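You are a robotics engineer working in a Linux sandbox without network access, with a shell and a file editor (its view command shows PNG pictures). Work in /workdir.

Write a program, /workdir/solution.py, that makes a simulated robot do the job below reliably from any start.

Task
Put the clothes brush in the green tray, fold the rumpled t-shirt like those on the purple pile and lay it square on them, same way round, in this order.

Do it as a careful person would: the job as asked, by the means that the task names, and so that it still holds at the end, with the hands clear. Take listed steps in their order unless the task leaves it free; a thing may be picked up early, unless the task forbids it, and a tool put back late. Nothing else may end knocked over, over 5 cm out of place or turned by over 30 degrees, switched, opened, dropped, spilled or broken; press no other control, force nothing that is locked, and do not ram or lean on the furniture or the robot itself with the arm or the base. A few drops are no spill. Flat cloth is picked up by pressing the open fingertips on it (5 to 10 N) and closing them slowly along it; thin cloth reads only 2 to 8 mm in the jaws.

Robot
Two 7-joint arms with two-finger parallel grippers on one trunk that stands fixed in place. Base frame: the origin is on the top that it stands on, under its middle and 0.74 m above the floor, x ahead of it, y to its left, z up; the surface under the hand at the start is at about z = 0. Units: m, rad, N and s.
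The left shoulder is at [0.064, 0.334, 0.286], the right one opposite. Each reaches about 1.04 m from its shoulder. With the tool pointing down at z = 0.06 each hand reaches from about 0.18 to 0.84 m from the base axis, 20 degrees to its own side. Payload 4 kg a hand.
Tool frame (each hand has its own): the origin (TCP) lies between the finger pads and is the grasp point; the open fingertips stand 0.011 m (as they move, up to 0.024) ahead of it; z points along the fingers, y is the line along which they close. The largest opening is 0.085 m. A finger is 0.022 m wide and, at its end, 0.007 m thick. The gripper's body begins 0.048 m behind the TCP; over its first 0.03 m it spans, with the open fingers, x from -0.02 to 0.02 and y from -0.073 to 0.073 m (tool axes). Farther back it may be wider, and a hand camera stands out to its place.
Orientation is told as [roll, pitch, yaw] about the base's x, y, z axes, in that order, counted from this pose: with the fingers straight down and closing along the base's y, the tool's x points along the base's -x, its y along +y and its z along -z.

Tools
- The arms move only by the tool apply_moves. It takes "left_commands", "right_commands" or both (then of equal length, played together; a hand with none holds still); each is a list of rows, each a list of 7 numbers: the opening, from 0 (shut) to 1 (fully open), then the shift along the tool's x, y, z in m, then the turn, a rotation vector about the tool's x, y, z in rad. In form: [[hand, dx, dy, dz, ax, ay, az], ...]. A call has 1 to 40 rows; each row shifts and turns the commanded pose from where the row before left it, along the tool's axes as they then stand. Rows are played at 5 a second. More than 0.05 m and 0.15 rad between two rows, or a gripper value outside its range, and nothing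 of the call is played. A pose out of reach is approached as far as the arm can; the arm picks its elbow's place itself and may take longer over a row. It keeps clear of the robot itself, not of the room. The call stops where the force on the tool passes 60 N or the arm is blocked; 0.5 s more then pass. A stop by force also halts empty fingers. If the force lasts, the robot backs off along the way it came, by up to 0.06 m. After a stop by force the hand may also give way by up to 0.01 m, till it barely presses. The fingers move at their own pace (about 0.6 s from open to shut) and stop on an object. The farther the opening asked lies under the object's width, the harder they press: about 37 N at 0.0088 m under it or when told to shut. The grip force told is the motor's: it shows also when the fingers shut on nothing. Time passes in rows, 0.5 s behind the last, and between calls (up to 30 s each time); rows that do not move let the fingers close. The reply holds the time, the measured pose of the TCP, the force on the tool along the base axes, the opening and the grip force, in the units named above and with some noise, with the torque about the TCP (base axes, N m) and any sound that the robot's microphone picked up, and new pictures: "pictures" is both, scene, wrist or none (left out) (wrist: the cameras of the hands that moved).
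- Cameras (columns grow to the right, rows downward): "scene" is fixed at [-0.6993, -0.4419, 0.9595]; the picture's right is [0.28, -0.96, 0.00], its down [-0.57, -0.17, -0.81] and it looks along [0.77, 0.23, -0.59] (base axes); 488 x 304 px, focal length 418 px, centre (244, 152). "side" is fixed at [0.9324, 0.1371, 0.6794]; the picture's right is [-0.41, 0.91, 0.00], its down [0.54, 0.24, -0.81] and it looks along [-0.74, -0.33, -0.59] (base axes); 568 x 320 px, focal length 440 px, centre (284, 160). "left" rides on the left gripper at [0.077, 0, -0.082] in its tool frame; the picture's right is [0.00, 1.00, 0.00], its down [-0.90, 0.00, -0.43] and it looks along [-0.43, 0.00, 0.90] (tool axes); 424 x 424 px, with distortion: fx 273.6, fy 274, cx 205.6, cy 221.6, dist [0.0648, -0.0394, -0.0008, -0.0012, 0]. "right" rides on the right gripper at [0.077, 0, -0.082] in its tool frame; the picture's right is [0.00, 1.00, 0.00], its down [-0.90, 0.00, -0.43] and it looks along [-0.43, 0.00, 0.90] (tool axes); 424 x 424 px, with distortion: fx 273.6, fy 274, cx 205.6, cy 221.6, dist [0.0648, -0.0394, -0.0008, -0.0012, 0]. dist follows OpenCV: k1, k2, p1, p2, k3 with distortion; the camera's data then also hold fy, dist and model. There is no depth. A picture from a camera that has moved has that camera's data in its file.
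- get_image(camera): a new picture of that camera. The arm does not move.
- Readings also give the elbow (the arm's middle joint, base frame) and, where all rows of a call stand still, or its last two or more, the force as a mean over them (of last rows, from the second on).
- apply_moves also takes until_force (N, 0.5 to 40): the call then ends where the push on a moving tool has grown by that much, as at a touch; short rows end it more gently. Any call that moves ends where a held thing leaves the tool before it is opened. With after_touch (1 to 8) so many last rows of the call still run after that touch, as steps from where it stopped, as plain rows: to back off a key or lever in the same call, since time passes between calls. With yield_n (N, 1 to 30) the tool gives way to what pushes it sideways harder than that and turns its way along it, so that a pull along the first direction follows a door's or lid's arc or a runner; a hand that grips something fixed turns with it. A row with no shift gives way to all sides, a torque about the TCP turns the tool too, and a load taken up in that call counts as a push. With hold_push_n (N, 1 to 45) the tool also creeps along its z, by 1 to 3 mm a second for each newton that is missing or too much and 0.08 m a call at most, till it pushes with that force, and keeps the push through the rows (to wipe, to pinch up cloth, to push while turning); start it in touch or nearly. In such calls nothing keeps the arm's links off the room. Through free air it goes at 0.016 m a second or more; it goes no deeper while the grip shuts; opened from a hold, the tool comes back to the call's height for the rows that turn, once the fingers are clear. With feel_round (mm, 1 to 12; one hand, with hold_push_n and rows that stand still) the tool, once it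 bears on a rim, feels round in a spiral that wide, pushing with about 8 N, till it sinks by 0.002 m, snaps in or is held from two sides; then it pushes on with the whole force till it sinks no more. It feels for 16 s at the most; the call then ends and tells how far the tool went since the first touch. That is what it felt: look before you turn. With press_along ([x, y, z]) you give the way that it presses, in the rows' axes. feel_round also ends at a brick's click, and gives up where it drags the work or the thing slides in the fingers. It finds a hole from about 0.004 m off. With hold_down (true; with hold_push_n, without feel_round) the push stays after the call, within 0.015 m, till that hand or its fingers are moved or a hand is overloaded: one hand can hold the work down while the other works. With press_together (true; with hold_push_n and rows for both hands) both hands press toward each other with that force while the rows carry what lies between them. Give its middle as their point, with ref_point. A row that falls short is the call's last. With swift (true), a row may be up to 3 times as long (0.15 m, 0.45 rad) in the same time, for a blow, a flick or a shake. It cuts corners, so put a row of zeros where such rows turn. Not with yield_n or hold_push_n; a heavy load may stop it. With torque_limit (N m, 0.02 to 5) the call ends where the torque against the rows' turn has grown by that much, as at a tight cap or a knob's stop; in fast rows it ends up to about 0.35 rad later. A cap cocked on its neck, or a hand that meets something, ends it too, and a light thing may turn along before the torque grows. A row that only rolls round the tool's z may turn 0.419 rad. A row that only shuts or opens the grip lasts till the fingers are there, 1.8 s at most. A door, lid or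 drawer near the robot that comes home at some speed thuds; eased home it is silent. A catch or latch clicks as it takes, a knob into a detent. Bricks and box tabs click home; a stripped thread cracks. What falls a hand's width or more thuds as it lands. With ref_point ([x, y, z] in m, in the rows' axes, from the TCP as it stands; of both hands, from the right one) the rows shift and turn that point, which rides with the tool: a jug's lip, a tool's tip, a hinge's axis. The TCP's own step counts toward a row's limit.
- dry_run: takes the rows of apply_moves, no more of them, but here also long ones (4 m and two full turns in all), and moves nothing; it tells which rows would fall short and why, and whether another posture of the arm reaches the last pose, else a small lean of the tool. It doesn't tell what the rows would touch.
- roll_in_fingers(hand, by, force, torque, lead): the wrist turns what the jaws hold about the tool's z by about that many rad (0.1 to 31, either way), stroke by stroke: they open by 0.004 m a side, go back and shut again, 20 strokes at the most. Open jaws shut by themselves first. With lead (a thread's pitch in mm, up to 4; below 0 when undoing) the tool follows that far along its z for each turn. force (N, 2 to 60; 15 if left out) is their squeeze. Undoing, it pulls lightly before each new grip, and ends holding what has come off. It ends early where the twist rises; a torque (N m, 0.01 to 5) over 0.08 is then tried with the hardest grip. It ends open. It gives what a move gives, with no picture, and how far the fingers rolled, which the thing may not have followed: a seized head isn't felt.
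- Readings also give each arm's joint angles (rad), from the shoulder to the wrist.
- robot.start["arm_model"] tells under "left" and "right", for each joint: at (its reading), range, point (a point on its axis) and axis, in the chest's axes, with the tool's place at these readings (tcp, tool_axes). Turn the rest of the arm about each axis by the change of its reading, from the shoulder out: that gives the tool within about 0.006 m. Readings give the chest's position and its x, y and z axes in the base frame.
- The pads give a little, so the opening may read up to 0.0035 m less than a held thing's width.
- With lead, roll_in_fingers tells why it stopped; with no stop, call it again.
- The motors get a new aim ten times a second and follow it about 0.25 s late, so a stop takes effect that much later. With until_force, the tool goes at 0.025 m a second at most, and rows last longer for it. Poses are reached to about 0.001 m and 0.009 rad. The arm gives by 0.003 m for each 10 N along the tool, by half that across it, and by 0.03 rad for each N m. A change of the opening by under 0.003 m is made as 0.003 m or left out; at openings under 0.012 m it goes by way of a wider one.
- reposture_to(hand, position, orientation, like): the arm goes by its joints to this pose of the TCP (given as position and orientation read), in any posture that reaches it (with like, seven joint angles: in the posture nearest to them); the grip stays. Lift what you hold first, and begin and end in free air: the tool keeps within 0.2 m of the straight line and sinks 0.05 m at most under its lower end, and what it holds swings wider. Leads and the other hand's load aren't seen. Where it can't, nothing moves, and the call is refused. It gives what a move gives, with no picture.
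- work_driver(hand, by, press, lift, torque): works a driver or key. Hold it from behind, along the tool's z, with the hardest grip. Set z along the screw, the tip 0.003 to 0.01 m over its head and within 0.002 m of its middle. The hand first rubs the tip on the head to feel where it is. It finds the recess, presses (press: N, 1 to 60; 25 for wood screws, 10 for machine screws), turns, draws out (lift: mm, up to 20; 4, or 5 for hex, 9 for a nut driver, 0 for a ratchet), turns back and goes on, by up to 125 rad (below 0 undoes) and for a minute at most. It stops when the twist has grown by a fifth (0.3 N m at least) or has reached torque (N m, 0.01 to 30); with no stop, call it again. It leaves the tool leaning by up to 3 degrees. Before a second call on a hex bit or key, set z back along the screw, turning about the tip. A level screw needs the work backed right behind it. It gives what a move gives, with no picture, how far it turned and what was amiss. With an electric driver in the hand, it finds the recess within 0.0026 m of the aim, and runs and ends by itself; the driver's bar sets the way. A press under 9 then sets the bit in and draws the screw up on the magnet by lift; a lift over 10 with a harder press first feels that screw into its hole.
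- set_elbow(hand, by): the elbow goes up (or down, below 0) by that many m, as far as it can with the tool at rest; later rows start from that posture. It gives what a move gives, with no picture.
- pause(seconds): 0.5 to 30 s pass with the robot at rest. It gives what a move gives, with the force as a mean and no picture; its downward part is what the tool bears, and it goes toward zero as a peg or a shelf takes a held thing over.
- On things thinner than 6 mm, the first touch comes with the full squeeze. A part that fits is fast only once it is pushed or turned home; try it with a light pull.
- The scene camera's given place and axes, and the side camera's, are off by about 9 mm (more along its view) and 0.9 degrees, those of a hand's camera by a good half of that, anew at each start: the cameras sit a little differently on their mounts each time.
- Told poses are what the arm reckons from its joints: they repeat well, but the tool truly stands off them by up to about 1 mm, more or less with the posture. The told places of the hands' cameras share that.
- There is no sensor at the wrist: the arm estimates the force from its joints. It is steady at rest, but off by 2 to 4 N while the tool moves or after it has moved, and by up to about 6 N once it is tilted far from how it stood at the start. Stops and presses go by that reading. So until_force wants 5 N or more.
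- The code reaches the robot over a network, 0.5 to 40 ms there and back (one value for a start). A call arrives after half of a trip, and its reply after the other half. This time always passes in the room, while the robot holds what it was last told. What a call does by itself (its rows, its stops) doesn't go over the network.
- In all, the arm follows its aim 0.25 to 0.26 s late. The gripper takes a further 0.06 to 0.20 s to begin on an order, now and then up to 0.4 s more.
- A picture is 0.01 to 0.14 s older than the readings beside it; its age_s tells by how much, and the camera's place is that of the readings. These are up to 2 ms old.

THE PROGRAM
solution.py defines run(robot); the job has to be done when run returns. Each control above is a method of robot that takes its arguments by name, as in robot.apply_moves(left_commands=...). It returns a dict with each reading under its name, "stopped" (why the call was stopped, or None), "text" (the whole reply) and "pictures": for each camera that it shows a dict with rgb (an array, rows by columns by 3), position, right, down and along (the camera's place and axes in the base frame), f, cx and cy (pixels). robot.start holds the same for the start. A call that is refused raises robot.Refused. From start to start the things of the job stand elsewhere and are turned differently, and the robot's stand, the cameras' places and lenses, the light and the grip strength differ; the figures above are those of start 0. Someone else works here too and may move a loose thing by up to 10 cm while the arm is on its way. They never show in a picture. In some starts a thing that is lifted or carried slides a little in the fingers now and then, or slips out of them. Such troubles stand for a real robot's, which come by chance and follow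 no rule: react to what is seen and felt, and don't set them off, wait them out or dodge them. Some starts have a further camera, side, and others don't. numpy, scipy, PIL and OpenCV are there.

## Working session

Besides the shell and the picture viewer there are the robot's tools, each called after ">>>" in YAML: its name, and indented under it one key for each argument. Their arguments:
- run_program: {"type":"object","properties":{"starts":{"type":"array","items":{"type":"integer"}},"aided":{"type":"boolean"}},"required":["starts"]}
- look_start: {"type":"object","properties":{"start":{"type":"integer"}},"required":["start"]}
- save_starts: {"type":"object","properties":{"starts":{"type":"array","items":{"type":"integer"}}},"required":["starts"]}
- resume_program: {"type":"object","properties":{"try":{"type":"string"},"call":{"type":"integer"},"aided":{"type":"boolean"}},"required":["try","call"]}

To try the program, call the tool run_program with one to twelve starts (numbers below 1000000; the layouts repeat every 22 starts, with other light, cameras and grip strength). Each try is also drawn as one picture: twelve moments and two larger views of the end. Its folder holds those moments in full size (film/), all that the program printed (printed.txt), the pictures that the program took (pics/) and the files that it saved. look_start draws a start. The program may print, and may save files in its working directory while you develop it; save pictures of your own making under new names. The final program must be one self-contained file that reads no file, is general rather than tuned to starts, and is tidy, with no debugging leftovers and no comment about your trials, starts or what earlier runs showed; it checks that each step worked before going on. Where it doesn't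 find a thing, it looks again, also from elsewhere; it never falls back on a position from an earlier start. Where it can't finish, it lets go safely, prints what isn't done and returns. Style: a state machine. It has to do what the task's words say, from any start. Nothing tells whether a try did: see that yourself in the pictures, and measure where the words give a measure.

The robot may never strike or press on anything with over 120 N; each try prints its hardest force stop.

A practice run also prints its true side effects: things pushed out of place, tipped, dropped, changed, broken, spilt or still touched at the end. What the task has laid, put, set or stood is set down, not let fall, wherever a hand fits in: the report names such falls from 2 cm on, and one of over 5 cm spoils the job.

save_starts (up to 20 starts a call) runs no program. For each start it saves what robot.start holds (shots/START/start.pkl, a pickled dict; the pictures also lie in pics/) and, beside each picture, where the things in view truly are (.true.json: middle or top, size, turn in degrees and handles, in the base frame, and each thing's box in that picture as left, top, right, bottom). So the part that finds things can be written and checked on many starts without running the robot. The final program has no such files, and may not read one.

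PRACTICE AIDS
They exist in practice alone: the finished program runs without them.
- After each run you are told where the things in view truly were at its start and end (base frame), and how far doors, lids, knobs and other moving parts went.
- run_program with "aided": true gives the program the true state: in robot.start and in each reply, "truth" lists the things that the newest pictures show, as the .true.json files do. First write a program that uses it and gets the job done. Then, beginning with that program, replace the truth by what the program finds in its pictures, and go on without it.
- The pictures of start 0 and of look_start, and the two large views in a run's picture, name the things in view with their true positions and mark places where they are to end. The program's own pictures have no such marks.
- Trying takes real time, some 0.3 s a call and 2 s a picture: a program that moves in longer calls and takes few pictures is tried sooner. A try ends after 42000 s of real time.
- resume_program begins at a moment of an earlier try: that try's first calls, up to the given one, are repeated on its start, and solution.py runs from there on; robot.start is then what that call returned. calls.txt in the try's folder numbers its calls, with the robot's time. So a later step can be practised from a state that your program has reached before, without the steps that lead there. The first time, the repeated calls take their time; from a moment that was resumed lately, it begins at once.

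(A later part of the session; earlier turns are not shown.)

```bash
cd /workdir && cat dev/src/20_arms.py dev/src/45_paths.py dev/src/48_brush.py
```

```text
# ----------------------------------------------------------------------------- the arms

HANDS = ("left", "right")
OTHER = {"left": "right", "right": "left"}
SIDE = {"left": 1, "right": -1}
BASE = {"left": 0.06 + 0.33j, "right": 0.06 - 0.33j}
JOINT_SIGNS = {"left": np.array([-1, 1, 1, 1, 1, 1, 1]), "right": np.array([1, 1, -1, 1, -1, 1, -1])}
SHOULDER_HEIGHT, UPPER_ARM, FOREARM, WRIST_TO_TCP = 0.2857, 0.4208, 0.3143, 0.3095
FULL_OPENING, FINGER_WIDTH = 0.085, 0.022
CAMERA_IN_TOOL = np.array([0.077, 0, -0.082])
CAMERA_PITCH = 0.446
HALF_TURN = np.diag([-1.0, -1, 1])
POINTING_DOWN = np.diag([-1.0, 1, -1])
# Balls that cover the wrist, the gripper and its camera (tool frame), and the mast: x, y, z, radius.
HAND_BALLS = np.array([[0, 0, -0.24, 0.048], [0, 0, -0.17, 0.045], [-0.01, 0, -0.11, 0.046],
                       [0.055, 0.022, -0.155, 0.025], [0.055, -0.022, -0.155, 0.025], [0.08, 0, -0.095, 0.027],
                       [0, 0.04, -0.06, 0.03], [0, -0.04, -0.06, 0.03],
                       [0, 0.025, 0.005, 0.014], [0, -0.025, 0.005, 0.014]])
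FINGER_BALLS = 2  # the last ones
MAST_BALLS = np.linspace([0, 0, 0.02, 0.052], [-0.15, 0, 0.9, 0.035], 14)


def turn_about(axis, angle):
    """Rotation matrices about x (0), y (1) or z (2)."""
    matrix = np.zeros(np.shape(angle) + (3, 3))
    i, j = (axis + 1) % 3, (axis + 2) % 3
    matrix[..., axis, axis] = 1
    matrix[..., i, i] = matrix[..., j, j] = np.cos(angle)
    matrix[..., j, i] = np.sin(angle)
    matrix[..., i, j] = -np.sin(angle)
    return matrix


def tool_axes(yaw, lean=0j):
    """Fingers down with the camera towards `yaw`, then tipped towards `lean` by its length."""
    towards = np.angle(lean)
    return (turn_about(2, towards) @ turn_about(1, -np.abs(lean)) @ turn_about(2, yaw - towards)
            @ HALF_TURN @ POINTING_DOWN)


def angles_between(axes, other_axes):
    return np.arccos(np.clip(((axes * other_axes).sum((-1, -2)) - 1) / 2, -1, 1))


def forward(hand, joints):
    """Elbow, wrist, TCP and tool axes at these joint angles."""
    q = np.moveaxis(joints, -1, 0)
    axes = turn_about(2, q[0]) @ turn_about(1, q[1])
    elbow = xyz(BASE[hand], SHOULDER_HEIGHT) + UPPER_ARM * axes[..., 2]
    axes = axes @ turn_about(2, q[2]) @ turn_about(1, q[3])
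    wrist = elbow + FOREARM * axes[..., 2]
    axes = axes @ turn_about(2, q[4]) @ turn_about(1, q[5]) @ turn_about(2, q[6]) @ HALF_TURN
    return elbow, wrist, wrist + WRIST_TO_TCP * axes[..., 2], axes


def posture(hand, position, axes):
    """Joint angles for a pose with the elbow up, and their strain: over 1 is out of reach."""
    wrist = position - WRIST_TO_TCP * axes[..., 2] - xyz(BASE[hand], SHOULDER_HEIGHT)
    reach = np.linalg.norm(wrist, axis=-1)
    swing = np.angle(flat(wrist))
    bend = np.arccos(np.clip((reach ** 2 - UPPER_ARM ** 2 - FOREARM ** 2) / (2 * UPPER_ARM * FOREARM), -1, 1))
    lift = (np.arctan2(np.abs(flat(wrist)), wrist[..., 2])
            - np.arctan2(FOREARM * np.sin(bend), UPPER_ARM + FOREARM * np.cos(bend)))
    rest = turn_about(1, -lift - bend) @ turn_about(2, -swing) @ axes @ HALF_TURN
    twist = np.arctan2(rest[..., 1, 2], rest[..., 0, 2])
    nod = np.arccos(np.clip(rest[..., 2, 2], -1, 1))
    roll = np.arctan2(rest[..., 2, 1], -rest[..., 2, 0])
    strain = (ramp(reach, 0.70, 0.729) + ramp(reach, 0.29, 0.255) + ramp(np.abs(flat(wrist)), 0.1, 0.04)
              + ramp(np.abs(swing), 1.9, 2.6) + ramp(np.abs(twist), 1.0, 2.0) + ramp(nod, 1.78, 1.98)
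              + ramp(nod, 0.45, 0.15) + ramp(np.abs(roll), 2.1, 2.8) + ramp(lift, -0.15, -0.6))
    return np.stack([swing, lift, 0 * swing, bend, twist, nod, roll], -1), strain


def lean_table():
    """The outward lean of the tool that an arm needs, by distance and height in centimetres."""
    distance, height, lean = np.meshgrid(np.arange(56) / 50, np.arange(41) / 50, np.linspace(-0.9, 1.5, 41),
                                         indexing="ij")
    _, strain = posture("left", xyz(BASE["left"] + distance, height), tool_axes(0.0, lean + 0j))
    best = lean[0, 0][(lean ** 2 + 2 * strain).argmin(-1)]
    return ndimage.gaussian_filter(best, 0.8, mode="nearest")


LEAN_TABLE = lean_table()


def easy_lean(hand, point, height):
    outward = point - BASE[hand]
    return unit(outward) * ndimage.map_coordinates(LEAN_TABLE, [np.abs(outward) * 50, height * 50], order=1,
                                                   mode="nearest")


def through(keys, steps):
    """Rows that run evenly from each key row to the next, in so many steps for each."""
    keys = np.array(keys, float)
    return np.vstack([keys[:1]] + [np.linspace(a, b, n + 1)[1:] for a, b, n in zip(keys[:-1], keys[1:], steps)])


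def body(hand, joints, slack=0.0):
    """Balls that cover an arm. `slack` allows for the elbow, whose place the arm picks itself."""
    elbow, wrist, tcp, axes = forward(hand, joints)
    shoulder = xyz(BASE[hand], SHOULDER_HEIGHT) + 0 * elbow
    play = slack * np.sin(joints[..., 3] / 2)
    links = [(shoulder * [1, 1, share], 0.05) for share in (0.1, 0.4, 0.7, 1)]
    links += [(shoulder + share * (elbow - shoulder), 0.052 + share * play) for share in (0.2, 0.4, 0.6, 0.8, 1)]
    links += [(wrist + share * (elbow - wrist), 0.05 + share * play) for share in (0.75, 0.5, 0.25, 0)]
    links += [(tcp + axes @ ball[:3], ball[3]) for ball in HAND_BALLS]
    return np.stack([np.concatenate([centre, (radius + 0 * play)[..., None]], -1) for centre, radius in links], -2)


def gap_between(balls, other_balls):
    a, b = np.float32(balls[..., :, None, :]), np.float32(other_balls[..., None, :, :])
    squares = sum((a[..., k] - b[..., k]) ** 2 for k in range(3))
    return (np.sqrt(squares) - a[..., 3] - b[..., 3]).min((-1, -2))


def parked(hand):
    """A posture above the arm's own base, off to its side."""
    outward = np.exp(1j * SIDE[hand])
    return posture(hand, xyz(BASE[hand] + 0.3 * outward, 0.46), tool_axes(np.angle(outward), 0.35 * outward))[0]


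RESTS = {hand: parked(hand) for hand in HANDS}


class Arms:
    """Plays paths of absolute poses, and keeps the arms off each other and off the site."""

    ELBOW_SLACK = 0.04

    def __init__(self, robot, site):
        self.robot, self.site, self.reply = robot, site, robot.start
        self.pose = {hand: self.measured(hand) for hand in HANDS}
        self.opening = {hand: self.width(hand) for hand in HANDS}

    def measured(self, hand):
        axes = Rotation.from_euler("xyz", self.reply[hand + "_orientation"]).as_matrix() @ POINTING_DOWN
        return np.array(self.reply[hand + "_position"]), axes

    def joints(self, hand):
        return np.array(self.reply[hand + "_joint angles"]) * JOINT_SIGNS[hand]

    def width(self, hand):
        return self.reply[hand + "_grip_width"]

    def holds(self, hand):
        """Whether the fingers were told to shut and have something between them."""
        return self.opening[hand] < 0.027 and self.width(hand) > self.opening[hand] + 0.001

    def play(self, paths, opening=None, **options):
        """Follow {hand: (positions, axes)} with {hand: a width, or one for each row}; tell why it stopped."""
        count = len(next(iter(paths.values()))[0])
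        for first in range(0, count, 40):
            commands = {}
            for hand, (positions, axes) in paths.items():
                widths = np.broadcast_to((opening or {}).get(hand, self.opening[hand]), count)
                rows = commands[hand + "_commands"] = []
                for k in range(first, min(first + 40, count)):
                    position, frame = self.pose[hand]
                    rows.append([min(float(widths[k]) / FULL_OPENING, 1.0),
                                 *(frame.T @ (positions[k] - position)).tolist(),
                                 *Rotation.from_matrix(frame.T @ axes[k]).as_rotvec().tolist()])
                    self.pose[hand], self.opening[hand] = (positions[k], axes[k]), widths[k]
            missed = self.send(commands, options)
            if self.reply["stopped"]:
                return self.reply["stopped"]
            if missed > 0.025:
                return "a pose was out of reach"
        return None

    def send(self, commands, options):
        """Make one call, and return how far the hands ended from their aims."""
        try:
            self.reply = self.robot.apply_moves(**commands, **options)
        except self.robot.Refused as refusal:
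            self.pose = {hand: self.measured(hand) for hand in HANDS}
            raise Setback(f"a move was refused ({refusal})") from refusal
        return self.note_misses()

    def note_misses(self):
        worst = 0.0
        for hand in HANDS:
            position, axes = self.measured(hand)
            missed = np.linalg.norm(position - self.pose[hand][0])
            if missed > 0.008 or angles_between(axes, self.pose[hand][1]) > 0.04 or self.reply["stopped"]:
                self.pose[hand] = position, axes
            worst = max(worst, missed)
        return worst

    def follow(self, paths, opening=None, **options):
        """Like play, but a stop is a setback."""
        stopped = self.play(paths, opening, **options)
        if stopped:
            raise Setback(stopped)

    def straight(self, shifts, step=0.04, rows=1):
        """Paths that shift the hands by {hand: vector} without turning them."""
        rows = int(max([rows] + [np.ceil(np.linalg.norm(shift) / step) for shift in shifts.values()]))
        return {hand: (self.pose[hand][0] + np.arange(1, rows + 1)[:, None] / rows * np.asarray(shift),
                       [self.pose[hand][1]] * rows) for hand, shift in shifts.items()}

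    def set_fingers(self, hands, width):
        self.follow(self.straight(dict.fromkeys(hands, np.zeros(3))), dict.fromkeys(hands, width))

    def evened(self, paths, step, turn):
        """Rows from where the hands are through {hand: (positions, axes)}, with at most this step and turn."""
        paths = {hand: [np.concatenate([[now], later]) for now, later in zip(self.pose[hand], path)]
                 for hand, path in paths.items()}
        effort = np.max([np.hypot(np.linalg.norm(np.diff(positions, axis=0), axis=1) / step,
                                  angles_between(axes[1:], axes[:-1]) / turn) for positions, axes in paths.values()], 0)
        effort = np.append(0, np.cumsum(effort + 1e-6))
        moments = np.linspace(0, effort[-1], int(np.ceil(effort[-1])) + 1)[1:]
        return {hand: (np.stack([np.interp(moments, effort, column) for column in positions.T], -1),
                       Slerp(effort, Rotation.from_matrix(axes))(moments).as_matrix())
                for hand, (positions, axes) in paths.items()}

    def trace(self, paths, step=0.045, opening=None):
        """Run through {hand: (positions, axes)}. A row that falls a little short ends its call, but not the run."""
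        swift = step > 0.045
        for _ in range(8):
            rows = self.evened(paths, step, 0.25 if swift else 0.135)
            stopped = self.play(rows, opening, swift=swift)
            if not stopped:
                return
            apart = sum(np.linalg.norm(positions - self.pose[hand][0], axis=1)
                        + 0.05 * angles_between(axes, self.pose[hand][1]) for hand, (positions, axes) in rows.items())
            done = apart.argmin() + 1
            if self.reply["stopped"] or apart.min() > 0.035 or done == len(apart):
                break
            paths = {hand: (positions[done:], axes[done:]) for hand, (positions, axes) in rows.items()}
        raise Setback(stopped)

    def rise(self, hands, height=0.16):
        """Take the hands straight up to this height."""
        shifts = {hand: [0, 0, height - self.pose[hand][0][2]] for hand in hands
                  if self.pose[hand][0][2] < height - 0.01}
        if shifts:
            self.play(self.straight(shifts))

    def travel(self, goals, opening=FULL_OPENING):
        """Go through free air to {hand: (position, axes)}; a hand without a goal parks. Empty hands open."""
        ends = {hand: posture(hand, *goals[hand])[0] if hand in goals else RESTS[hand] for hand in HANDS}
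        routes = []
        for first, second in OTHER.items():
            last = [(second, ends[second]), (first, ends[first])]
            routes += [last, [(first, RESTS[first])] + last, [(first, RESTS[first]), (second, RESTS[second])] + last]
        room, route = max(((self.room_on_the_way(route), route) for route in map(self.round_the_site, routes)),
                          key=lambda entry: min(entry[0], 0.03) - 0.002 * len(entry[1]))
        if room < 0:
            raise Setback("there is no free way for the arms")
        for hand, joints in route:
            self.swing(hand, joints)
        exact = {hand: ([position], [axes]) for hand, (position, axes) in goals.items()}
        if exact:
            self.trace(exact, opening={hand: opening for hand in goals if not self.holds(hand)})

    def round_the_site(self, route):
        """The route with the arm drawn in for each leg that would otherwise sweep over something."""
        joints, legs = {hand: self.joints(hand) for hand in HANDS}, []
        for hand, end in route:
            gaps = self.site.gap(body(hand, np.linspace(joints[hand], end, 16)))
            if gaps.min() < min(gaps[0], gaps[-1], 0.02) - 0.005:
                legs += [(hand, np.append(swing, RESTS[hand][1:])) for swing in (joints[hand][0], end[0])]
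            legs.append((hand, end))
            joints[hand] = end
        return legs

    def room_on_the_way(self, route):
        """The least room that the arms have if their joints move evenly, one arm at a time."""
        joints, room = {hand: self.joints(hand) for hand in HANDS}, np.inf
        for hand, end in route:
            path, joints[hand] = np.linspace(joints[hand], end, 16), end
            balls = body(hand, path)
            gaps = np.min([gap_between(balls, body(OTHER[hand], joints[OTHER[hand]])), self.site.gap(balls),
                           forward(hand, path)[2][:, 2] - 0.07], 0)
            room = min(room, gaps[1:].min() - min(gaps[0] - 0.005, 0))
        return room

    def swing(self, hand, end):
        """Take one arm to a posture by its joints, in legs that are nearly straight."""
        start = self.joints(hand)
        if np.abs(end - start).max() < 0.05:
            return
        way = forward(hand, np.linspace(start, end, 9))[2]
        bow = np.linalg.norm(way - np.linspace(way[0], way[-1], 9), axis=1).max()
        for joints in np.linspace(start, end, int(np.sqrt(bow / 0.14)) + 2)[1:]:
            position, axes = forward(hand, joints)[2:]
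            try:
                self.reply = self.robot.reposture_to(
                    hand=hand, position=position.tolist(), like=(joints * JOINT_SIGNS[hand]).tolist(),
                    orientation=Rotation.from_matrix(axes @ POINTING_DOWN.T).as_euler("xyz").tolist())
            except self.robot.Refused:
                steps = int(np.abs(joints - self.joints(hand)).sum() / 0.1) + 2
                self.trace({hand: forward(hand, np.linspace(self.joints(hand), joints, steps)[1:])[2:]}, 0.06)
                continue
            self.pose[hand] = position, axes
            if self.note_misses() > 0.025 or self.reply["stopped"]:
                raise Setback(self.reply["stopped"] or "a posture was not reached")

# ----------------------------------------------------------------------------- paths for pinching and carrying

TIP = 0.021  # the nearly shut fingertips stand so far ahead of the TCP
HINGE = 0.017  # hanging cloth bends so far beyond the middle of the pinch
ON_CLOTH, HOVER = 0.002, 0.11  # heights of the fingertips
SWEEP = 0.03  # the opened fingers stroke so far on, to flatten the pleat that they held
UNFIT = 50.0
# The twists, and the tilts (splay + i pitch), from which the poses of a path are chosen.
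NEAT_POSES = np.array([0, np.pi]), np.add.outer(np.arange(-8, 9) * 0.13, 1j * np.arange(-4, 5) * 0.2).ravel()
LOOSE_POSES = np.arange(20) * np.pi / 10, np.concatenate(
    [[0]] + [size * np.exp(2j * np.pi * np.arange(count) / count) for size, count in ((0.2, 6), (0.42, 8), (0.66, 8))])


@dataclass
class Plan:
    """Each hand's positions and axes: above its pinch, at it, and so on to the release, the sweep and above that."""
    cost: float = UNFIT
    paths: dict = None
    lands: np.ndarray = None  # points where the cloth will lie
    lay: int = None  # which of the possible lays it is

    def part(self, rows):
        return {hand: (positions[rows], axes[rows]) for hand, (positions, axes) in self.paths.items()}

    def undone(self):
        """The way back from the pinch."""
        return replace(self, paths=self.part([0, 1, 0]))

    def widened(self, by):
        """The same plan with the hands so much farther apart."""
        shift = xyz(unit(flat(self.paths["left"][0] - self.paths["right"][0])) * by / 2, 0)
        return replace(self, paths={hand: (positions + SIDE[hand] * shift, axes)
                                    for hand, (positions, axes) in self.paths.items()})


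def cheapest(plans):
    return min([Plan(), *plans], key=lambda plan: plan.cost)


class Ways:
    """The poses that a hand may have at each row of a track, and the best path through them.

    A row has the fingertips' x, y and z, and the angle along which the jaws should close. The tool may
    twist about the vertical, splay about the line of closing, and pitch about the pinched ridge.
    In `neat` work it only pitches, as the other two turns would wring the cloth.
    """

    def __init__(self, site, hand, track, neat):
        twist, tilt = (values.ravel() for values in np.meshgrid(*(NEAT_POSES if neat else LOOSE_POSES)))
        yaw = track[:, 3:] + np.pi / 2 + twist
        tilt = tilt + (not neat) * easy_lean(hand, flat(track), track[:, 2] + TIP)[:, None] / np.exp(1j * yaw)
        skewed = np.abs(tilt[1].imag) > 0.15
        tilt[1] = tilt[1].real  # both fingertips have to meet the table
        splay = tilt.real
        self.axes = turn_about(2, yaw) @ turn_about(0, tilt.imag) @ tool_axes(0.0, splay + 0j)
        self.positions = track[:, None, :3] - TIP / 2 * self.axes[..., 2]
        self.positions[..., 2] += (TIP * np.cos(splay) + FINGER_WIDTH * np.abs(np.sin(splay))) / 2
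        self.positions -= neat * xyz(HINGE * np.sin(tilt.imag) * 1j * np.exp(1j * yaw), 0)
        self.positions[[0, -1]] -= xyz(HOVER * flat(self.axes[[0, -1], ..., 2]), 0)  # it comes and goes lengthwise
        joints, strain = posture(hand, self.positions, self.axes)
        self.balls = np.float32(body(hand, joints, Arms.ELBOW_SLACK))
        gap = site.gap(self.balls)
        weight = np.full((len(track), 1), 1.5 / len(track))
        weight[[1, -3]] = [[1], [0.5]]
        self.cost = (weight * (np.sin(twist) ** 2 + 0.7 * strain + 0.5 * np.abs(tilt) ** 2)
                     + 0.3 * ramp(gap, 0.02, 0.003) + UNFIT * ((strain > 1.3) | (gap < 0)))
        self.cost[1] += 1.5 * splay[1] ** 2 + UNFIT * (np.abs(splay[1]) > 0.95) + neat * UNFIT * skewed
        joints = np.float32(joints)
        squares = (joints ** 2).sum(-1)
        moves = squares[:-1, :, None] + squares[1:, None] - 2 * joints[:-1] @ joints[1:].transpose(0, 2, 1)
        wringing = (np.abs(np.angle(np.exp(1j * (twist[:, None] - twist))))
                    + (1 if neat else 0.2) * np.abs(splay[:-1, :, None] - splay[1:, None]))
        wringing[[0, -1]] *= 0.1
        self.moves = np.float32(0.25 * moves + UNFIT * (moves > 3) + (20 if neat else 0.8) * wringing)
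        self.choose(0 * self.cost)

    def choose(self, extra):
        """Find the cheapest path, with these further costs of the poses."""
        total, came = self.cost[0] + extra[0], []
        for moves, cost in zip(self.moves, (self.cost + extra)[1:]):
            totals = np.float32(total[:, None]) + moves
            came.append(totals.argmin(0))
            total = totals.min(0) + cost
        picks = [total.argmin()]
        for origins in came[::-1]:
            picks.insert(0, origins[picks[0]])
        self.picks = np.arange(len(picks)), np.array(picks)
        self.total = total.min() - extra[self.picks].sum()


def make_plan(site, tracks, neat, cost=0.0, sweep=SWEEP):
    """Paths along {hand: track}, from pinch to release, that keep the arms clear of everything."""
    ways, heading = {}, unit(sum(flat(track[-1] - track[-2]) for track in tracks.values()))
    for hand, track in tracks.items():
        swept, above = track[-1] + [*xyz(sweep * heading, 0.004), 0], np.array([0, 0, HOVER, 0])
        ways[hand] = Ways(site, hand, np.vstack([track[0] + above, track, swept, swept + above]), neat)
        if ways[hand].total >= UNFIT:
            return Plan()

    def arm(hand):
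        if hand in ways:
            return ways[hand].balls[ways[hand].picks]
        return body(hand, RESTS[hand], Arms.ELBOW_SLACK)[None]

    def nearness(gap):
        return 0.15 * ramp(gap, 0.04, 0.015) + 2 * ramp(gap, 0.018, 0.008)

    for care in (0.1, 0.4, 1.0):
        for hand, way in ways.items():
            gap = gap_between(way.balls, arm(OTHER[hand])[:, None])
            extra = nearness(gap)
            extra[[0, -1]] += 0.3 * ramp(gap[[0, -1]], 0.09, 0.03)
            way.choose(care * extra)
    gap = gap_between(arm("left"), arm("right"))
    cost += sum(way.total for way in ways.values()) + nearness(gap).sum() + UNFIT * (gap.min() < 0.008)
    return Plan(cost, {hand: (way.positions[way.picks], way.axes[way.picks]) for hand, way in ways.items()})


# ----------------------------------------------------------------------------- planning for the brush

def brush_poses(hand, point, height, yaw, tilt):
    """Poses for a grip on the level brush, and above it: their strain, and the arm's body."""
    axes = tool_axes(yaw, tilt * np.exp(1j * yaw))
    joints, strain = posture(hand, xyz(point, np.array([height, 0.24])), axes[..., None, :, :])
    return axes, strain.max(-1), body(hand, joints)


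def plan_into_tray(site, hand, tilt):
    """The cost and the tool's axes for setting the brush down in the tray."""
    askew = np.array([0, 0, 0.2, 0.2, -0.2, -0.2])
    axes, strain, balls = brush_poses(hand, site.tray.centre, BRUSH_HEIGHT,
                                      np.angle(site.tray.along) + askew + np.pi * np.arange(6), tilt)
    cost = strain + 2 * np.abs(askew) + ramp(gap_between(balls[..., 4:, :], MAST_BALLS).min(-1), 0.05, 0.01)
    cost += UNFIT * (strain > 1.3)
    return cost.min(), axes[cost.argmin()]


def plan_brush(site, brush, height):
    """The hand, tilt and tool axes for taking the brush, such that it can go on into the tray."""
    options = []
    for hand in HANDS:
        for tilt in np.arange(-6, 7) * 0.1:
            axes, strain, balls = brush_poses(hand, brush.centre, height,
                                              np.angle(brush.along) + np.array([0, np.pi]), tilt)
            cost = strain + tilt ** 2 + ramp(site.gap(balls[..., :-2, :]).min(-1), 0.02, 0.003) + UNFIT * (strain > 1.3)
            options.append((cost.min() + min(plan_into_tray(site, hand, tilt)[0], 20), hand, tilt, axes[cost.argmin()]))
    cost, *choice = min(options, key=lambda option: option[0])
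    if cost >= UNFIT:
        raise Setback("the brush is out of reach")
    return choice
```

```bash
cd /workdir && cat dev/src/10_geometry.py dev/src/30_sight.py
```

```text
"""Put the clothes brush in the green tray, then fold the t-shirt and lay it on its pile.

Points and directions on the table are complex numbers, x + iy in the base frame.
The job itself is the state machine `Job` at the end of this file.
"""
from dataclasses import dataclass, replace

import cv2
import numpy as np
from scipy import ndimage, stats
from scipy.spatial.transform import Rotation, Slerp


class Setback(Exception):
    """A step did not work out; the job lets go, looks again and carries on."""


# ----------------------------------------------------------------------------- plane geometry

CELL = 0.004
CORNER = -0.5 - 1.1j
GRID = CORNER + CELL * (np.arange(400)[:, None] + 1j * np.arange(550))


def unit(z):
    return z / np.maximum(np.abs(z), 1e-9)


def dot(a, b):
    return (np.conj(a) * b).real


def cross(a, b):
    """Positive where b points to the left of a."""
    return (np.conj(a) * b).imag


def mirror(z, point, along):
    return point + along ** 2 * np.conj(z - point)


def off_segment(z, a, b):
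    share = np.clip(dot(b - a, z - a) / np.maximum(np.abs(b - a) ** 2, 1e-9), 0, 1)
    return np.abs(z - a - share * (b - a))


def ramp(value, good, bad):
    """A cost that is 0 up to `good` and passes 1 at `bad`."""
    return np.clip((value - good) / (bad - good), 0, None) ** 2


def xyz(z, height):
    return np.stack(np.broadcast_arrays(np.real(z), np.imag(z), height), -1)


def flat(position):
    return position[..., 0] + 1j * position[..., 1]


def cell(z):
    index = (np.asarray(z) - CORNER) / CELL + (0.5 + 0.5j)
    return (np.clip(index.real, 0, GRID.shape[0] - 1).astype(int),
            np.clip(index.imag, 0, GRID.shape[1] - 1).astype(int))


def at(field, z):
    return field[cell(z)]


def between_cells(field, z):
    index = (z - CORNER) / CELL
    return ndimage.map_coordinates(field, [index.real, index.imag], order=1, mode="nearest")


def outside(mask):
    """Signed distance to the mask's edge, negative within it."""
    def depth(region):
        steps = cv2.distanceTransform(region.astype(np.uint8), cv2.DIST_L2, cv2.DIST_MASK_PRECISE)
        return np.clip(steps - 0.5, 0, 500) * CELL
    return depth(~mask) - depth(mask)


def drawn(polygon):
    """The cells whose centres lie in the polygon."""
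    index = (polygon - CORNER) / CELL
    low = np.maximum(np.floor([index.real.min(), index.imag.min()]), 0).astype(int)
    high = np.maximum(np.ceil([index.real.max(), index.imag.max()]) + 1, 0).astype(int)
    window = slice(low[0], high[0]), slice(low[1], high[1])
    spokes = polygon[:, None, None] - GRID[window]
    mask = np.zeros(GRID.shape, bool)
    mask[window] = np.abs(np.angle(np.roll(spokes, -1, 0) * np.conj(spokes)).sum(0)) > np.pi
    return mask


def opened(mask, radius):
    return outside(outside(mask) < -radius) < radius


def closed(mask, radius):
    return ~opened(~mask, radius)


def area(mask):
    return mask.sum() * CELL ** 2


def patches(mask, least):
    """The connected parts of a mask that have at least this area, largest first."""
    labels, _ = ndimage.label(mask)
    sizes = np.bincount(labels.ravel())[1:] * CELL ** 2
    return [labels == k + 1 for k in np.argsort(-sizes) if sizes[k] >= least]


def border(mask):
    contours, _ = cv2.findContours(mask.astype(np.uint8), cv2.RETR_EXTERNAL, cv2.CHAIN_APPROX_NONE)
    contour = max(contours, key=len)[:, 0]
    return GRID[contour[:, 1], contour[:, 0]]


def hull(points):
    """The convex hull, anticlockwise."""
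    return points[cv2.convexHull(np.float32(xyz(points, 0)[:, :2]), returnPoints=False)[:, 0]]


def spaced(polygon, count):
    """So many points, evenly spread round a closed polygon."""
    ring = np.append(polygon, polygon[0])
    way = np.append(0, np.cumsum(np.abs(np.diff(ring))))
    return np.interp(np.arange(count) * way[-1] / count, way, ring)


@dataclass
class Box:
    """A rectangle on the table; `along` is the unit direction of its length."""
    centre: complex
    along: complex
    length: float
    width: float

    @classmethod
    def around(cls, mask):
        centre, size, degrees = cv2.minAreaRect(np.float32(xyz(GRID[mask], 0)[:, :2]))
        along = np.exp(1j * np.radians(degrees + (0 if size[0] > size[1] else 90)))
        return cls(complex(*centre), along, max(size) + CELL / 2, min(size) + CELL / 2)

    def corners(self, margin=0.0):
        ends, sides = np.array([1, 1, -1, -1]), np.array([-1j, 1j, 1j, -1j])
        return self.centre + self.along * (ends * (self.length / 2 + margin) + sides * (self.width / 2 + margin))

    def mask(self, margin=0.0):
        return drawn(self.corners(margin))


def minimise(cost, guesses, spread, keep=6, rounds=16, trials=48):
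    """Refine the best guesses (rows of parameters) by a shrinking random search."""
    rng = np.random.default_rng(0)
    best = guesses[np.argsort(cost(guesses))[:keep]]
    for scale in np.geomspace(1, 0.06, rounds):
        steps = rng.normal(size=(len(best), trials, len(spread))) * scale * np.asarray(spread)
        steps[:, 0] = 0
        tried = best[:, None] + steps
        costs = cost(tried.reshape(-1, len(spread))).reshape(len(best), trials)
        best = tried[np.arange(len(best)), costs.argmin(1)]
    costs = costs.min(1)
    return best[costs.argmin()], costs.min()


# ----------------------------------------------------------------------------- seeing

UNSEEN, TABLE, FLOOR, PURPLE, GREEN, WOOD, ELSE = range(7)
WOODEN = (WOOD, FLOOR)  # pale wood has the colour of the floor
PILE_HEIGHT, TRAY_HEIGHT, BRUSH_HEIGHT, FURNITURE_HEIGHT = 0.062, 0.025, 0.034, 0.13
PILE_LENGTH, PILE_WIDTH, TRAY_LENGTH, TRAY_WIDTH = 0.229, 0.189, 0.212, 0.132
# A folded shirt from above, collar towards +x.
PILE_OUTLINE = np.array([-0.11, -0.107 - 0.083j, 0.09 - 0.09j, 0.109 - 0.049j, 0.098, 0.109 + 0.049j, 0.09 + 0.09j,
                         -0.107 + 0.083j])
MOUNT_PLAY = np.array([0.003, 0.003, 0.005, 0.006, 0.006, 0.006])  # a hand camera's usual shift and turn
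FREE_ROWS = 250  # the fingers cover the hand cameras' pictures below this row


def colours(rgb):
    """Warmth, greenness and brightness; the first two do not depend on the exposure."""
    red, green, blue = np.moveaxis(cv2.GaussianBlur(np.float32(rgb), (0, 0), 1.0) + 4, -1, 0)
    return np.log(red / blue), np.log(green * green / (red * blue)), (red + green + blue) / 3


def table_colour(pictures):
    """Warmth and greenness of the table, the least warm of the large bright surfaces."""
    warmth, greenness, brightness = np.concatenate([colours(p["rgb"][:FREE_ROWS]) for p in pictures], 1)
    bright = (brightness > 0.6 * np.percentile(brightness, 90)) & (np.abs(greenness) < 0.4) & (warmth > -0.3)
    table = bright & (np.abs(warmth - np.percentile(warmth[bright], 10)) < 0.08)
    return np.median(warmth[table]), np.median(greenness[table])


class View:
    """A hand camera's picture, with each pixel sorted by what it shows."""

    def __init__(self, picture, robot_balls, finger_width, white, error=np.zeros(6)):
        self.picture = picture
        self.mount(error)
        warmth, greenness, brightness = colours(picture["rgb"])
        warmth, greenness = warmth - white[0], greenness - white[1]
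        neutral = (np.abs(warmth) < 0.2) & (np.abs(greenness) < 0.2)
        self.light = brightness / (np.percentile(brightness[neutral], 90) if neutral.any() else 128)
        self.labels = np.select(
            [neutral & (self.light > 0.35),
             (greenness < -0.55) & (np.abs(warmth) < 0.45),
             greenness > 0.7,
             (warmth > 0.25) & (warmth < 0.76) & (np.abs(greenness - 0.1) < 0.2) & (self.light > 0.25),
             (warmth > 0.7) & (greenness > -0.1) & (self.light > 0.35)],
            [TABLE, PURPLE, GREEN, FLOOR, WOOD], ELSE).astype(np.uint8)
        self.hide_robot(robot_balls, finger_width)

    def mount(self, error):
        """Correct the camera's told place and axes by a shift and a turn in its own frame."""
        axes = np.array([self.picture["right"], self.picture["down"], self.picture["along"]])
        self.position = self.picture["position"] + error[:3] @ axes
        self.axes = Rotation.from_rotvec(error[3:]).as_matrix().T @ axes
        return self

    def grain(self, blur):
        """The fine shading of the table in this picture."""
        table = np.float32(self.labels == TABLE)
        fine, coarse = (cv2.GaussianBlur(np.log(self.light) * table, (0, 0), size)
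                        / (cv2.GaussianBlur(table, (0, 0), size) + 1e-6) for size in (blur, 3 * blur))
        return fine - coarse

    def hide_robot(self, balls, finger_width):
        self.labels[-14:] = UNSEEN
        if finger_width > 0.08:
            self.labels[FREE_ROWS:, :118] = self.labels[FREE_ROWS:, 292:] = UNSEEN
        else:
            self.labels[FREE_ROWS - 10:] = UNSEEN
        for first, second in zip(balls[:-1], balls[1:]):
            for ball in np.linspace(first, second, 4) if np.linalg.norm(first - second) < 0.13 else [first]:
                offset = self.axes @ (ball[:3] - self.position)
                if offset[2] > 0.08 and np.hypot(*offset[:2]) < 1.3 * offset[2]:
                    radius = self.picture["f"] * (ball[3] + 0.008) * np.linalg.norm(offset) / offset[2] ** 2
                    cv2.circle(self.labels, [int(v) for v in self.pixels(ball[:3])], int(radius), UNSEEN, -1)

    def pixels(self, positions):
        offset = (positions - self.position) @ self.axes.T
        x, y = np.clip(np.moveaxis(offset[..., :2] / np.maximum(offset[..., 2:], 1e-3), -1, 0), -1.3, 1.3)
        k1, k2, p1, p2, k3 = self.picture.get("dist", np.zeros(5))
        r2 = x * x + y * y
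        gain = 1 + r2 * (k1 + r2 * (k2 + r2 * k3))
        x, y = x * gain + 2 * p1 * x * y + p2 * (r2 + 2 * x * x), y * gain + p1 * (r2 + 2 * y * y) + 2 * p2 * x * y
        return (np.float32(x * self.picture["f"] + self.picture["cx"]),
                np.float32(y * self.picture.get("fy", self.picture["f"]) + self.picture["cy"]))

    def from_above(self, height=0.0, image=None):
        """The labels (or another image of the picture's size) on the grid, at this height."""
        blend = cv2.INTER_NEAREST if image is None else cv2.INTER_LINEAR
        return cv2.remap(self.labels if image is None else image, *self.pixels(xyz(GRID, height)), blend)

    def shadow(self, box, height):
        """The cells that a box of this height covers or hides."""
        eye = flat(self.position)
        top = eye + (box.corners(0.012) - eye) * self.position[2] / (self.position[2] - height)
        return drawn(hull(np.append(box.corners(0.012), top)))


def merged(views, height=0.0):
    """Labels on the grid, each from the first view that sees the cell."""
    labels = np.zeros(GRID.shape, np.uint8)
    for view in views:
        labels = np.where(labels == UNSEEN, view.from_above(height), labels)
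    return labels


def solid(mask, gap=0.014):
    """A mask with its print, holes and specks removed."""
    return opened(ndimage.binary_fill_holes(closed(ndimage.binary_opening(mask), gap)), 0.004)


def mounting_error(views):
    """A camera's shift and turn on its mount: those that make the table's grain agree in all its views."""
    bare = np.array([outside(view.from_above() != TABLE) > 0.025 for view in views])[:, ::2, ::2]
    shared = bare.sum(0) > 1
    if shared.sum() < 300:
        return np.zeros(6)
    bare, points, error = bare[:, shared], xyz(GRID[::2, ::2][shared], 0), np.zeros(6)

    def disagreement(guess):
        shades = np.array([ndimage.map_coordinates(grain, view.mount(guess * MOUNT_PLAY).pixels(points)[::-1], order=1)
                           for view, grain in zip(views, grains)])
        return (shades - (shades * bare).sum(0) / bare.sum(0))[bare]

    for blur in (4, 4, 4, 4, 2.5, 2.5, 2.5, 2.5, 1.5, 1.5, 1.5, 1.5, 1.5, 1.5):
        grains = [view.grain(blur) for view in views]
        misfit = disagreement(error)
        weight = 1 / np.hypot(9 * np.median(np.abs(misfit)) + 1e-6, 3 * misfit)
        slopes = 2 * weight * [disagreement(error + step) - disagreement(error - step) for step in np.eye(6) / 4]
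        error -= 1.6 * np.linalg.solve(slopes @ slopes.T + np.eye(6), slopes @ (weight * misfit) + error)
    return error * MOUNT_PLAY if np.abs(error).max() < 5 else np.zeros(6)


def camera_pose(point, height, yaw, pitch=0.0):
    """The tool's pose that puts its camera there, looking down with the picture's top towards `yaw`."""
    axes = tool_axes(yaw, (CAMERA_PITCH + pitch) * np.exp(1j * np.asarray(yaw)))
    return xyz(point, height) - axes @ CAMERA_IN_TOOL, axes


class Eyes:
    """Takes the hand cameras to where they see what is asked for."""

    def __init__(self, robot, arms):
        self.robot, self.arms = robot, arms
        self.white, self.error = {}, {}

    def shoot(self, hand):
        balls = np.vstack([body(hand, self.arms.joints(hand))[:9], body(OTHER[hand], self.arms.joints(OTHER[hand])),
                           MAST_BALLS])
        return self.robot.get_image(camera=hand)["pictures"][hand], balls, self.arms.width(hand)

    def view(self, hand):
        return View(*self.shoot(hand), self.white[hand], self.error[hand])

    def survey(self, distance=0.3):
        """Views all round both arms. They also tell each camera's colours and how it sits."""
        shots = {hand: [] for hand in HANDS}
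        for swings, yaw in (((0.2, 0.2), 0.55), ((0.2, 0.2), -0.55), ((1.1, -0.4), 0), ((1.1, -1.1), 0),
                            ((-0.4, 1.1), 0), ((-1.1, 1.1), 0)):
            goals = {}
            for hand, swing, side in zip(HANDS, swings, (1, -1)):
                goals[hand] = camera_pose(BASE[hand] + distance * np.exp(1j * side * swing), 0.64,
                                          side * (swing + yaw))
            self.arms.travel(goals)
            for hand in HANDS:
                shots[hand].append(self.shoot(hand))
        for hand in HANDS:
            self.white[hand] = table_colour([shot[0] for shot in shots[hand]])
            self.error[hand] = mounting_error([View(*shot, self.white[hand]) for shot in shots[hand]])
        return [View(*shot, self.white[hand], self.error[hand]) for hand in HANDS for shot in shots[hand]]

    def look(self, points, height=0.66, unlike=()):
        """One view that shows as many of the points as can be, from elsewhere than the views `unlike`."""
        points = np.atleast_1d(points)
        points = points[::len(points) // 80 + 1]
        distance, swing, yaw, pitch = (values.ravel() for values in np.meshgrid(
            np.arange(0.18, 0.8, 0.05), np.arange(-1.5, 1.55, 0.15), [-0.5, 0, 0.5], [-0.35, -0.15, 0, 0.2]))
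        options = []
        for hand in HANDS:
            eye = BASE[hand] + distance * np.exp(1j * swing)
            positions, axes = camera_pose(eye, height, swing + yaw, pitch)
            joints, strain = posture(hand, positions, axes)
            rays = (xyz(points, 0) - xyz(eye, height)[:, None]) @ axes @ turn_about(1, -CAMERA_PITCH)
            up, side = rays[..., 0] / rays[..., 2], np.abs(rays[..., 1] / rays[..., 2])
            missed = np.minimum(ramp(up, 0.55, 0.8) + ramp(up, 0.08, -0.1) + ramp(side, 0.5, 0.74), 1).mean(1)
            behind = np.minimum(ramp(off_segment(BASE[OTHER[hand]], eye[:, None], points), 0.12, 0.05), 1).mean(1)
            cost = 6 * (missed + behind) + 2 * strain + np.abs(points.mean() - eye) / height
            for view in unlike:
                cost += 3 * (np.abs(flat(view.position) - eye) < 0.12)
            balls = body(hand, joints, Arms.ELBOW_SLACK)
            room = np.minimum(self.arms.site.gap(balls), gap_between(balls, body(OTHER[hand], RESTS[OTHER[hand]])))
            best = np.argmin(cost + 99 * (room < 0.04))
            options.append((cost[best] + 4 * self.arms.holds(hand), hand, positions[best], axes[best]))
        _, hand, position, axes = min(options, key=lambda option: option[0])
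        self.arms.travel({hand: (position, axes)})
        return self.view(hand)


def fit_outline(outline, mask, unseen, near, search, along=0j):
    """Where, near a point, the points of an outline lie best on a mask's edge: centre, direction and misfit.

    If `along` is given, the direction is roughly that.
    """
    distance, seen = outside(mask), outside(unseen) > 0.012

    def misfit(params):
        place, turn = params[:, :1] + 1j * params[:, 1:2], np.exp(1j * params[:, 2:])
        edge, inner = (place + turn * outline * scale for scale in (1, 0.6))
        return (np.where(at(seen, edge), np.minimum(np.abs(between_cells(distance, edge)), 0.014), 0.012).mean(1)
                + 0.03 * (at(seen, inner) & ~at(mask, inner)).mean(1)
                + 0.004 * abs(along) * ramp(np.abs(np.angle(turn[:, 0] * np.conj(along))), 0.6, 1.2))

    guesses = np.random.default_rng(0).uniform(-1, 1, (3000, 3)) * [search, search, np.pi] + [near.real, near.imag, 0]
    (x, y, angle), cost = minimise(misfit, guesses, [0.012, 0.012, 0.12], keep=8)
    return complex(x, y), np.exp(1j * angle), cost


def find_tray(views, within):
    """The green tray's rim, or None."""
    labels = merged(views, TRAY_HEIGHT - 0.004)
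    rim = Box(0j, 1, TRAY_LENGTH, TRAY_WIDTH)
    for patch in patches(solid(labels == GREEN, 0.03) & within, 0.015):
        centre, along, misfit = fit_outline(spaced(rim.corners(), 48), patch, labels == UNSEEN, GRID[patch].mean(), 0.03)
        if misfit < 0.006:
            return replace(rim, centre=centre, along=along)
    return None


def find_brush(views, within, height):
    """The brush's wooden back, taken to be at this height; or None."""
    labels = merged(views, height)
    for patch in patches(opened(closed(np.isin(labels, WOODEN), 0.004), 0.004) & within, 0.0015):
        box = Box.around(patch)
        if 0.115 < box.length < 0.19 and box.width < 0.075 and np.mean(labels[patch] == WOOD) > 0.15:
            return box
    return None


def print_on(pile, labels):
    """The middle of the print that shows on the pile, or None."""
    emblem = pile.mask(-0.018) & np.isin(labels, (TABLE, ELSE))
    return GRID[emblem].mean() if area(emblem) > 3e-4 else None


def find_pile(views, near, search=0.12):
    """The pile near a point, with `along` towards its collar, and how ill the outline fits."""
    top, foot = merged(views, PILE_HEIGHT - 0.012), merged(views, 0.01)
    gap = 0.025 if area((top == WOOD) & (np.abs(GRID - near) < 0.12)) > 0.002 else 0.008
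    purple = solid(np.isin(top, (PURPLE, WOOD)), gap) & solid(np.isin(foot, (PURPLE, WOOD, UNSEEN)), gap)
    outline = spaced(PILE_OUTLINE, 48)
    centre, along, misfit = fit_outline(outline, purple, top == UNSEEN, near, search)
    emblem = print_on(Box(centre, along, PILE_WIDTH, PILE_WIDTH), top)
    if emblem is not None and abs(centre - emblem) > 0.012:
        centre, along, misfit = fit_outline(outline, purple, top == UNSEEN, centre, 0.03, unit(centre - emblem))
    return Box(centre, along, PILE_LENGTH, PILE_WIDTH), misfit


def pick_out_pile(views, within):
    """Of the purple things in view, the one that is squared up or has the brush on it; or None."""
    top, options = merged(views, PILE_HEIGHT), [(0.01, None)]
    for patch in patches(opened(solid(np.isin(top, (PURPLE, WOOD)) & within), 0.03), 0.02):
        if area(patch & (top == PURPLE)) > 0.012:
            near = GRID[patch].mean()
            pile, misfit = find_pile(sorted(views, key=lambda view: abs(flat(view.position) - near)), near, 0.2)
            options.append((misfit - 0.006 * (area(pile.mask() & (top == WOOD)) > 0.002), pile))
    return min(options, key=lambda option: option[0])[1]


class Site:
    """The table top and what stands on it."""

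    def __init__(self):
        self.surface = np.zeros(GRID.shape, bool)
        self.furniture, self.tall = np.zeros(GRID.shape), np.ones(GRID.shape)  # distances from them
        self.obstacles = [(self.furniture, FURNITURE_HEIGHT)]
        self.pile = self.tray = self.clear = self.room = self.ease = None

    def chart(self, views):
        """Find the table top, and the furniture on and around it. What stands beyond the table may be tall."""
        labels = np.array([view.from_above() for view in views])
        seen = (labels != UNSEEN).sum(0)

        def mostly(*kinds):
            return np.isin(labels, kinds).sum(0) > 0.5 * seen

        things = solid(np.isin(labels, (PURPLE, GREEN)).sum(0) > 0.25 * seen, 0.035)
        robot = np.min([np.abs(GRID - point) for point in (0, *BASE.values())], 0) < 0.1
        tops = patches(opened(closed(mostly(TABLE) | things | robot, 0.015), 0.03), 0.2)
        bare = opened(mostly(TABLE), 0.015) & (tops[0] if tops else False)
        if area(bare) < 0.1:
            raise Setback("the table was not found")
        extent = drawn(hull(GRID[bare]))
        self.surface = tops[0] & extent
        furniture = opened(~self.surface & ~(mostly(FLOOR, TABLE) & ~extent), 0.008)
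        own_space = np.min([np.abs(GRID - base) for base in BASE.values()], 0) < 0.42
        beyond = (outside(extent) > 0.06) & (outside(opened(furniture & (seen > 0), 0.012)) < 0.1)
        self.furniture, self.tall = outside(furniture), outside(beyond & ~own_space)
        self.obstacles = [(self.furniture, FURNITURE_HEIGHT), (self.tall, 2.0)]

    def within(self, margin=0.03):
        return outside(self.surface) < margin

    def arrange(self, pile, tray):
        """Note where the pile and the tray stand, and so where cloth may lie and hands may work."""
        self.pile, self.tray = pile, tray
        off_pile, off_tray, edge = outside(pile.mask(0.006)), outside(tray.mask()), -outside(self.surface)
        self.obstacles[2:] = [(off_pile, PILE_HEIGHT), (off_tray, BRUSH_HEIGHT + 0.004)]
        self.clear = np.min([self.furniture, off_pile, off_tray,
                             *(np.abs(GRID - point) - 0.055 for point in (0, *BASE.values()))], 0)
        self.room = np.minimum(self.clear, edge + 0.015)
        cramped = (ramp(self.furniture, 0.11, 0.06) + ramp(off_pile, 0.06, 0.025) + ramp(off_tray, 0.05, 0.02)
                   + ramp(edge, 0.045, 0.015))
        self.ease = {}
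        for hand, base in BASE.items():
            reach = np.abs(GRID - base)
            self.ease[hand] = np.minimum(9, cramped + ramp(reach, 0.66, 0.85) + ramp(reach, 0.28, 0.16)
                                         + ramp(off_segment(0, base, GRID), 0.18, 0.115)
                                         + ramp(off_segment(BASE[OTHER[hand]], base, GRID), 0.2, 0.13))

    def gap(self, balls):
        """The least room between an arm and the site, the mast or its own fixed column."""
        own = gap_between(balls[..., -len(HAND_BALLS):, :], balls[..., :4, :]) - 0.04
        balls = balls[..., 4:, :]
        cells, heights = cell(flat(balls)), balls[..., 2]
        gaps = np.min([np.hypot(np.maximum(distance[cells], 0), np.maximum(heights - height, 0))
                       for distance, height in self.obstacles], 0) - balls[..., 3]
        table = (heights - balls[..., 3])[..., :-FINGER_BALLS]
        return np.min([gaps.min(-1), table.min(-1), gap_between(balls, MAST_BALLS) - 0.01, own], 0)
```

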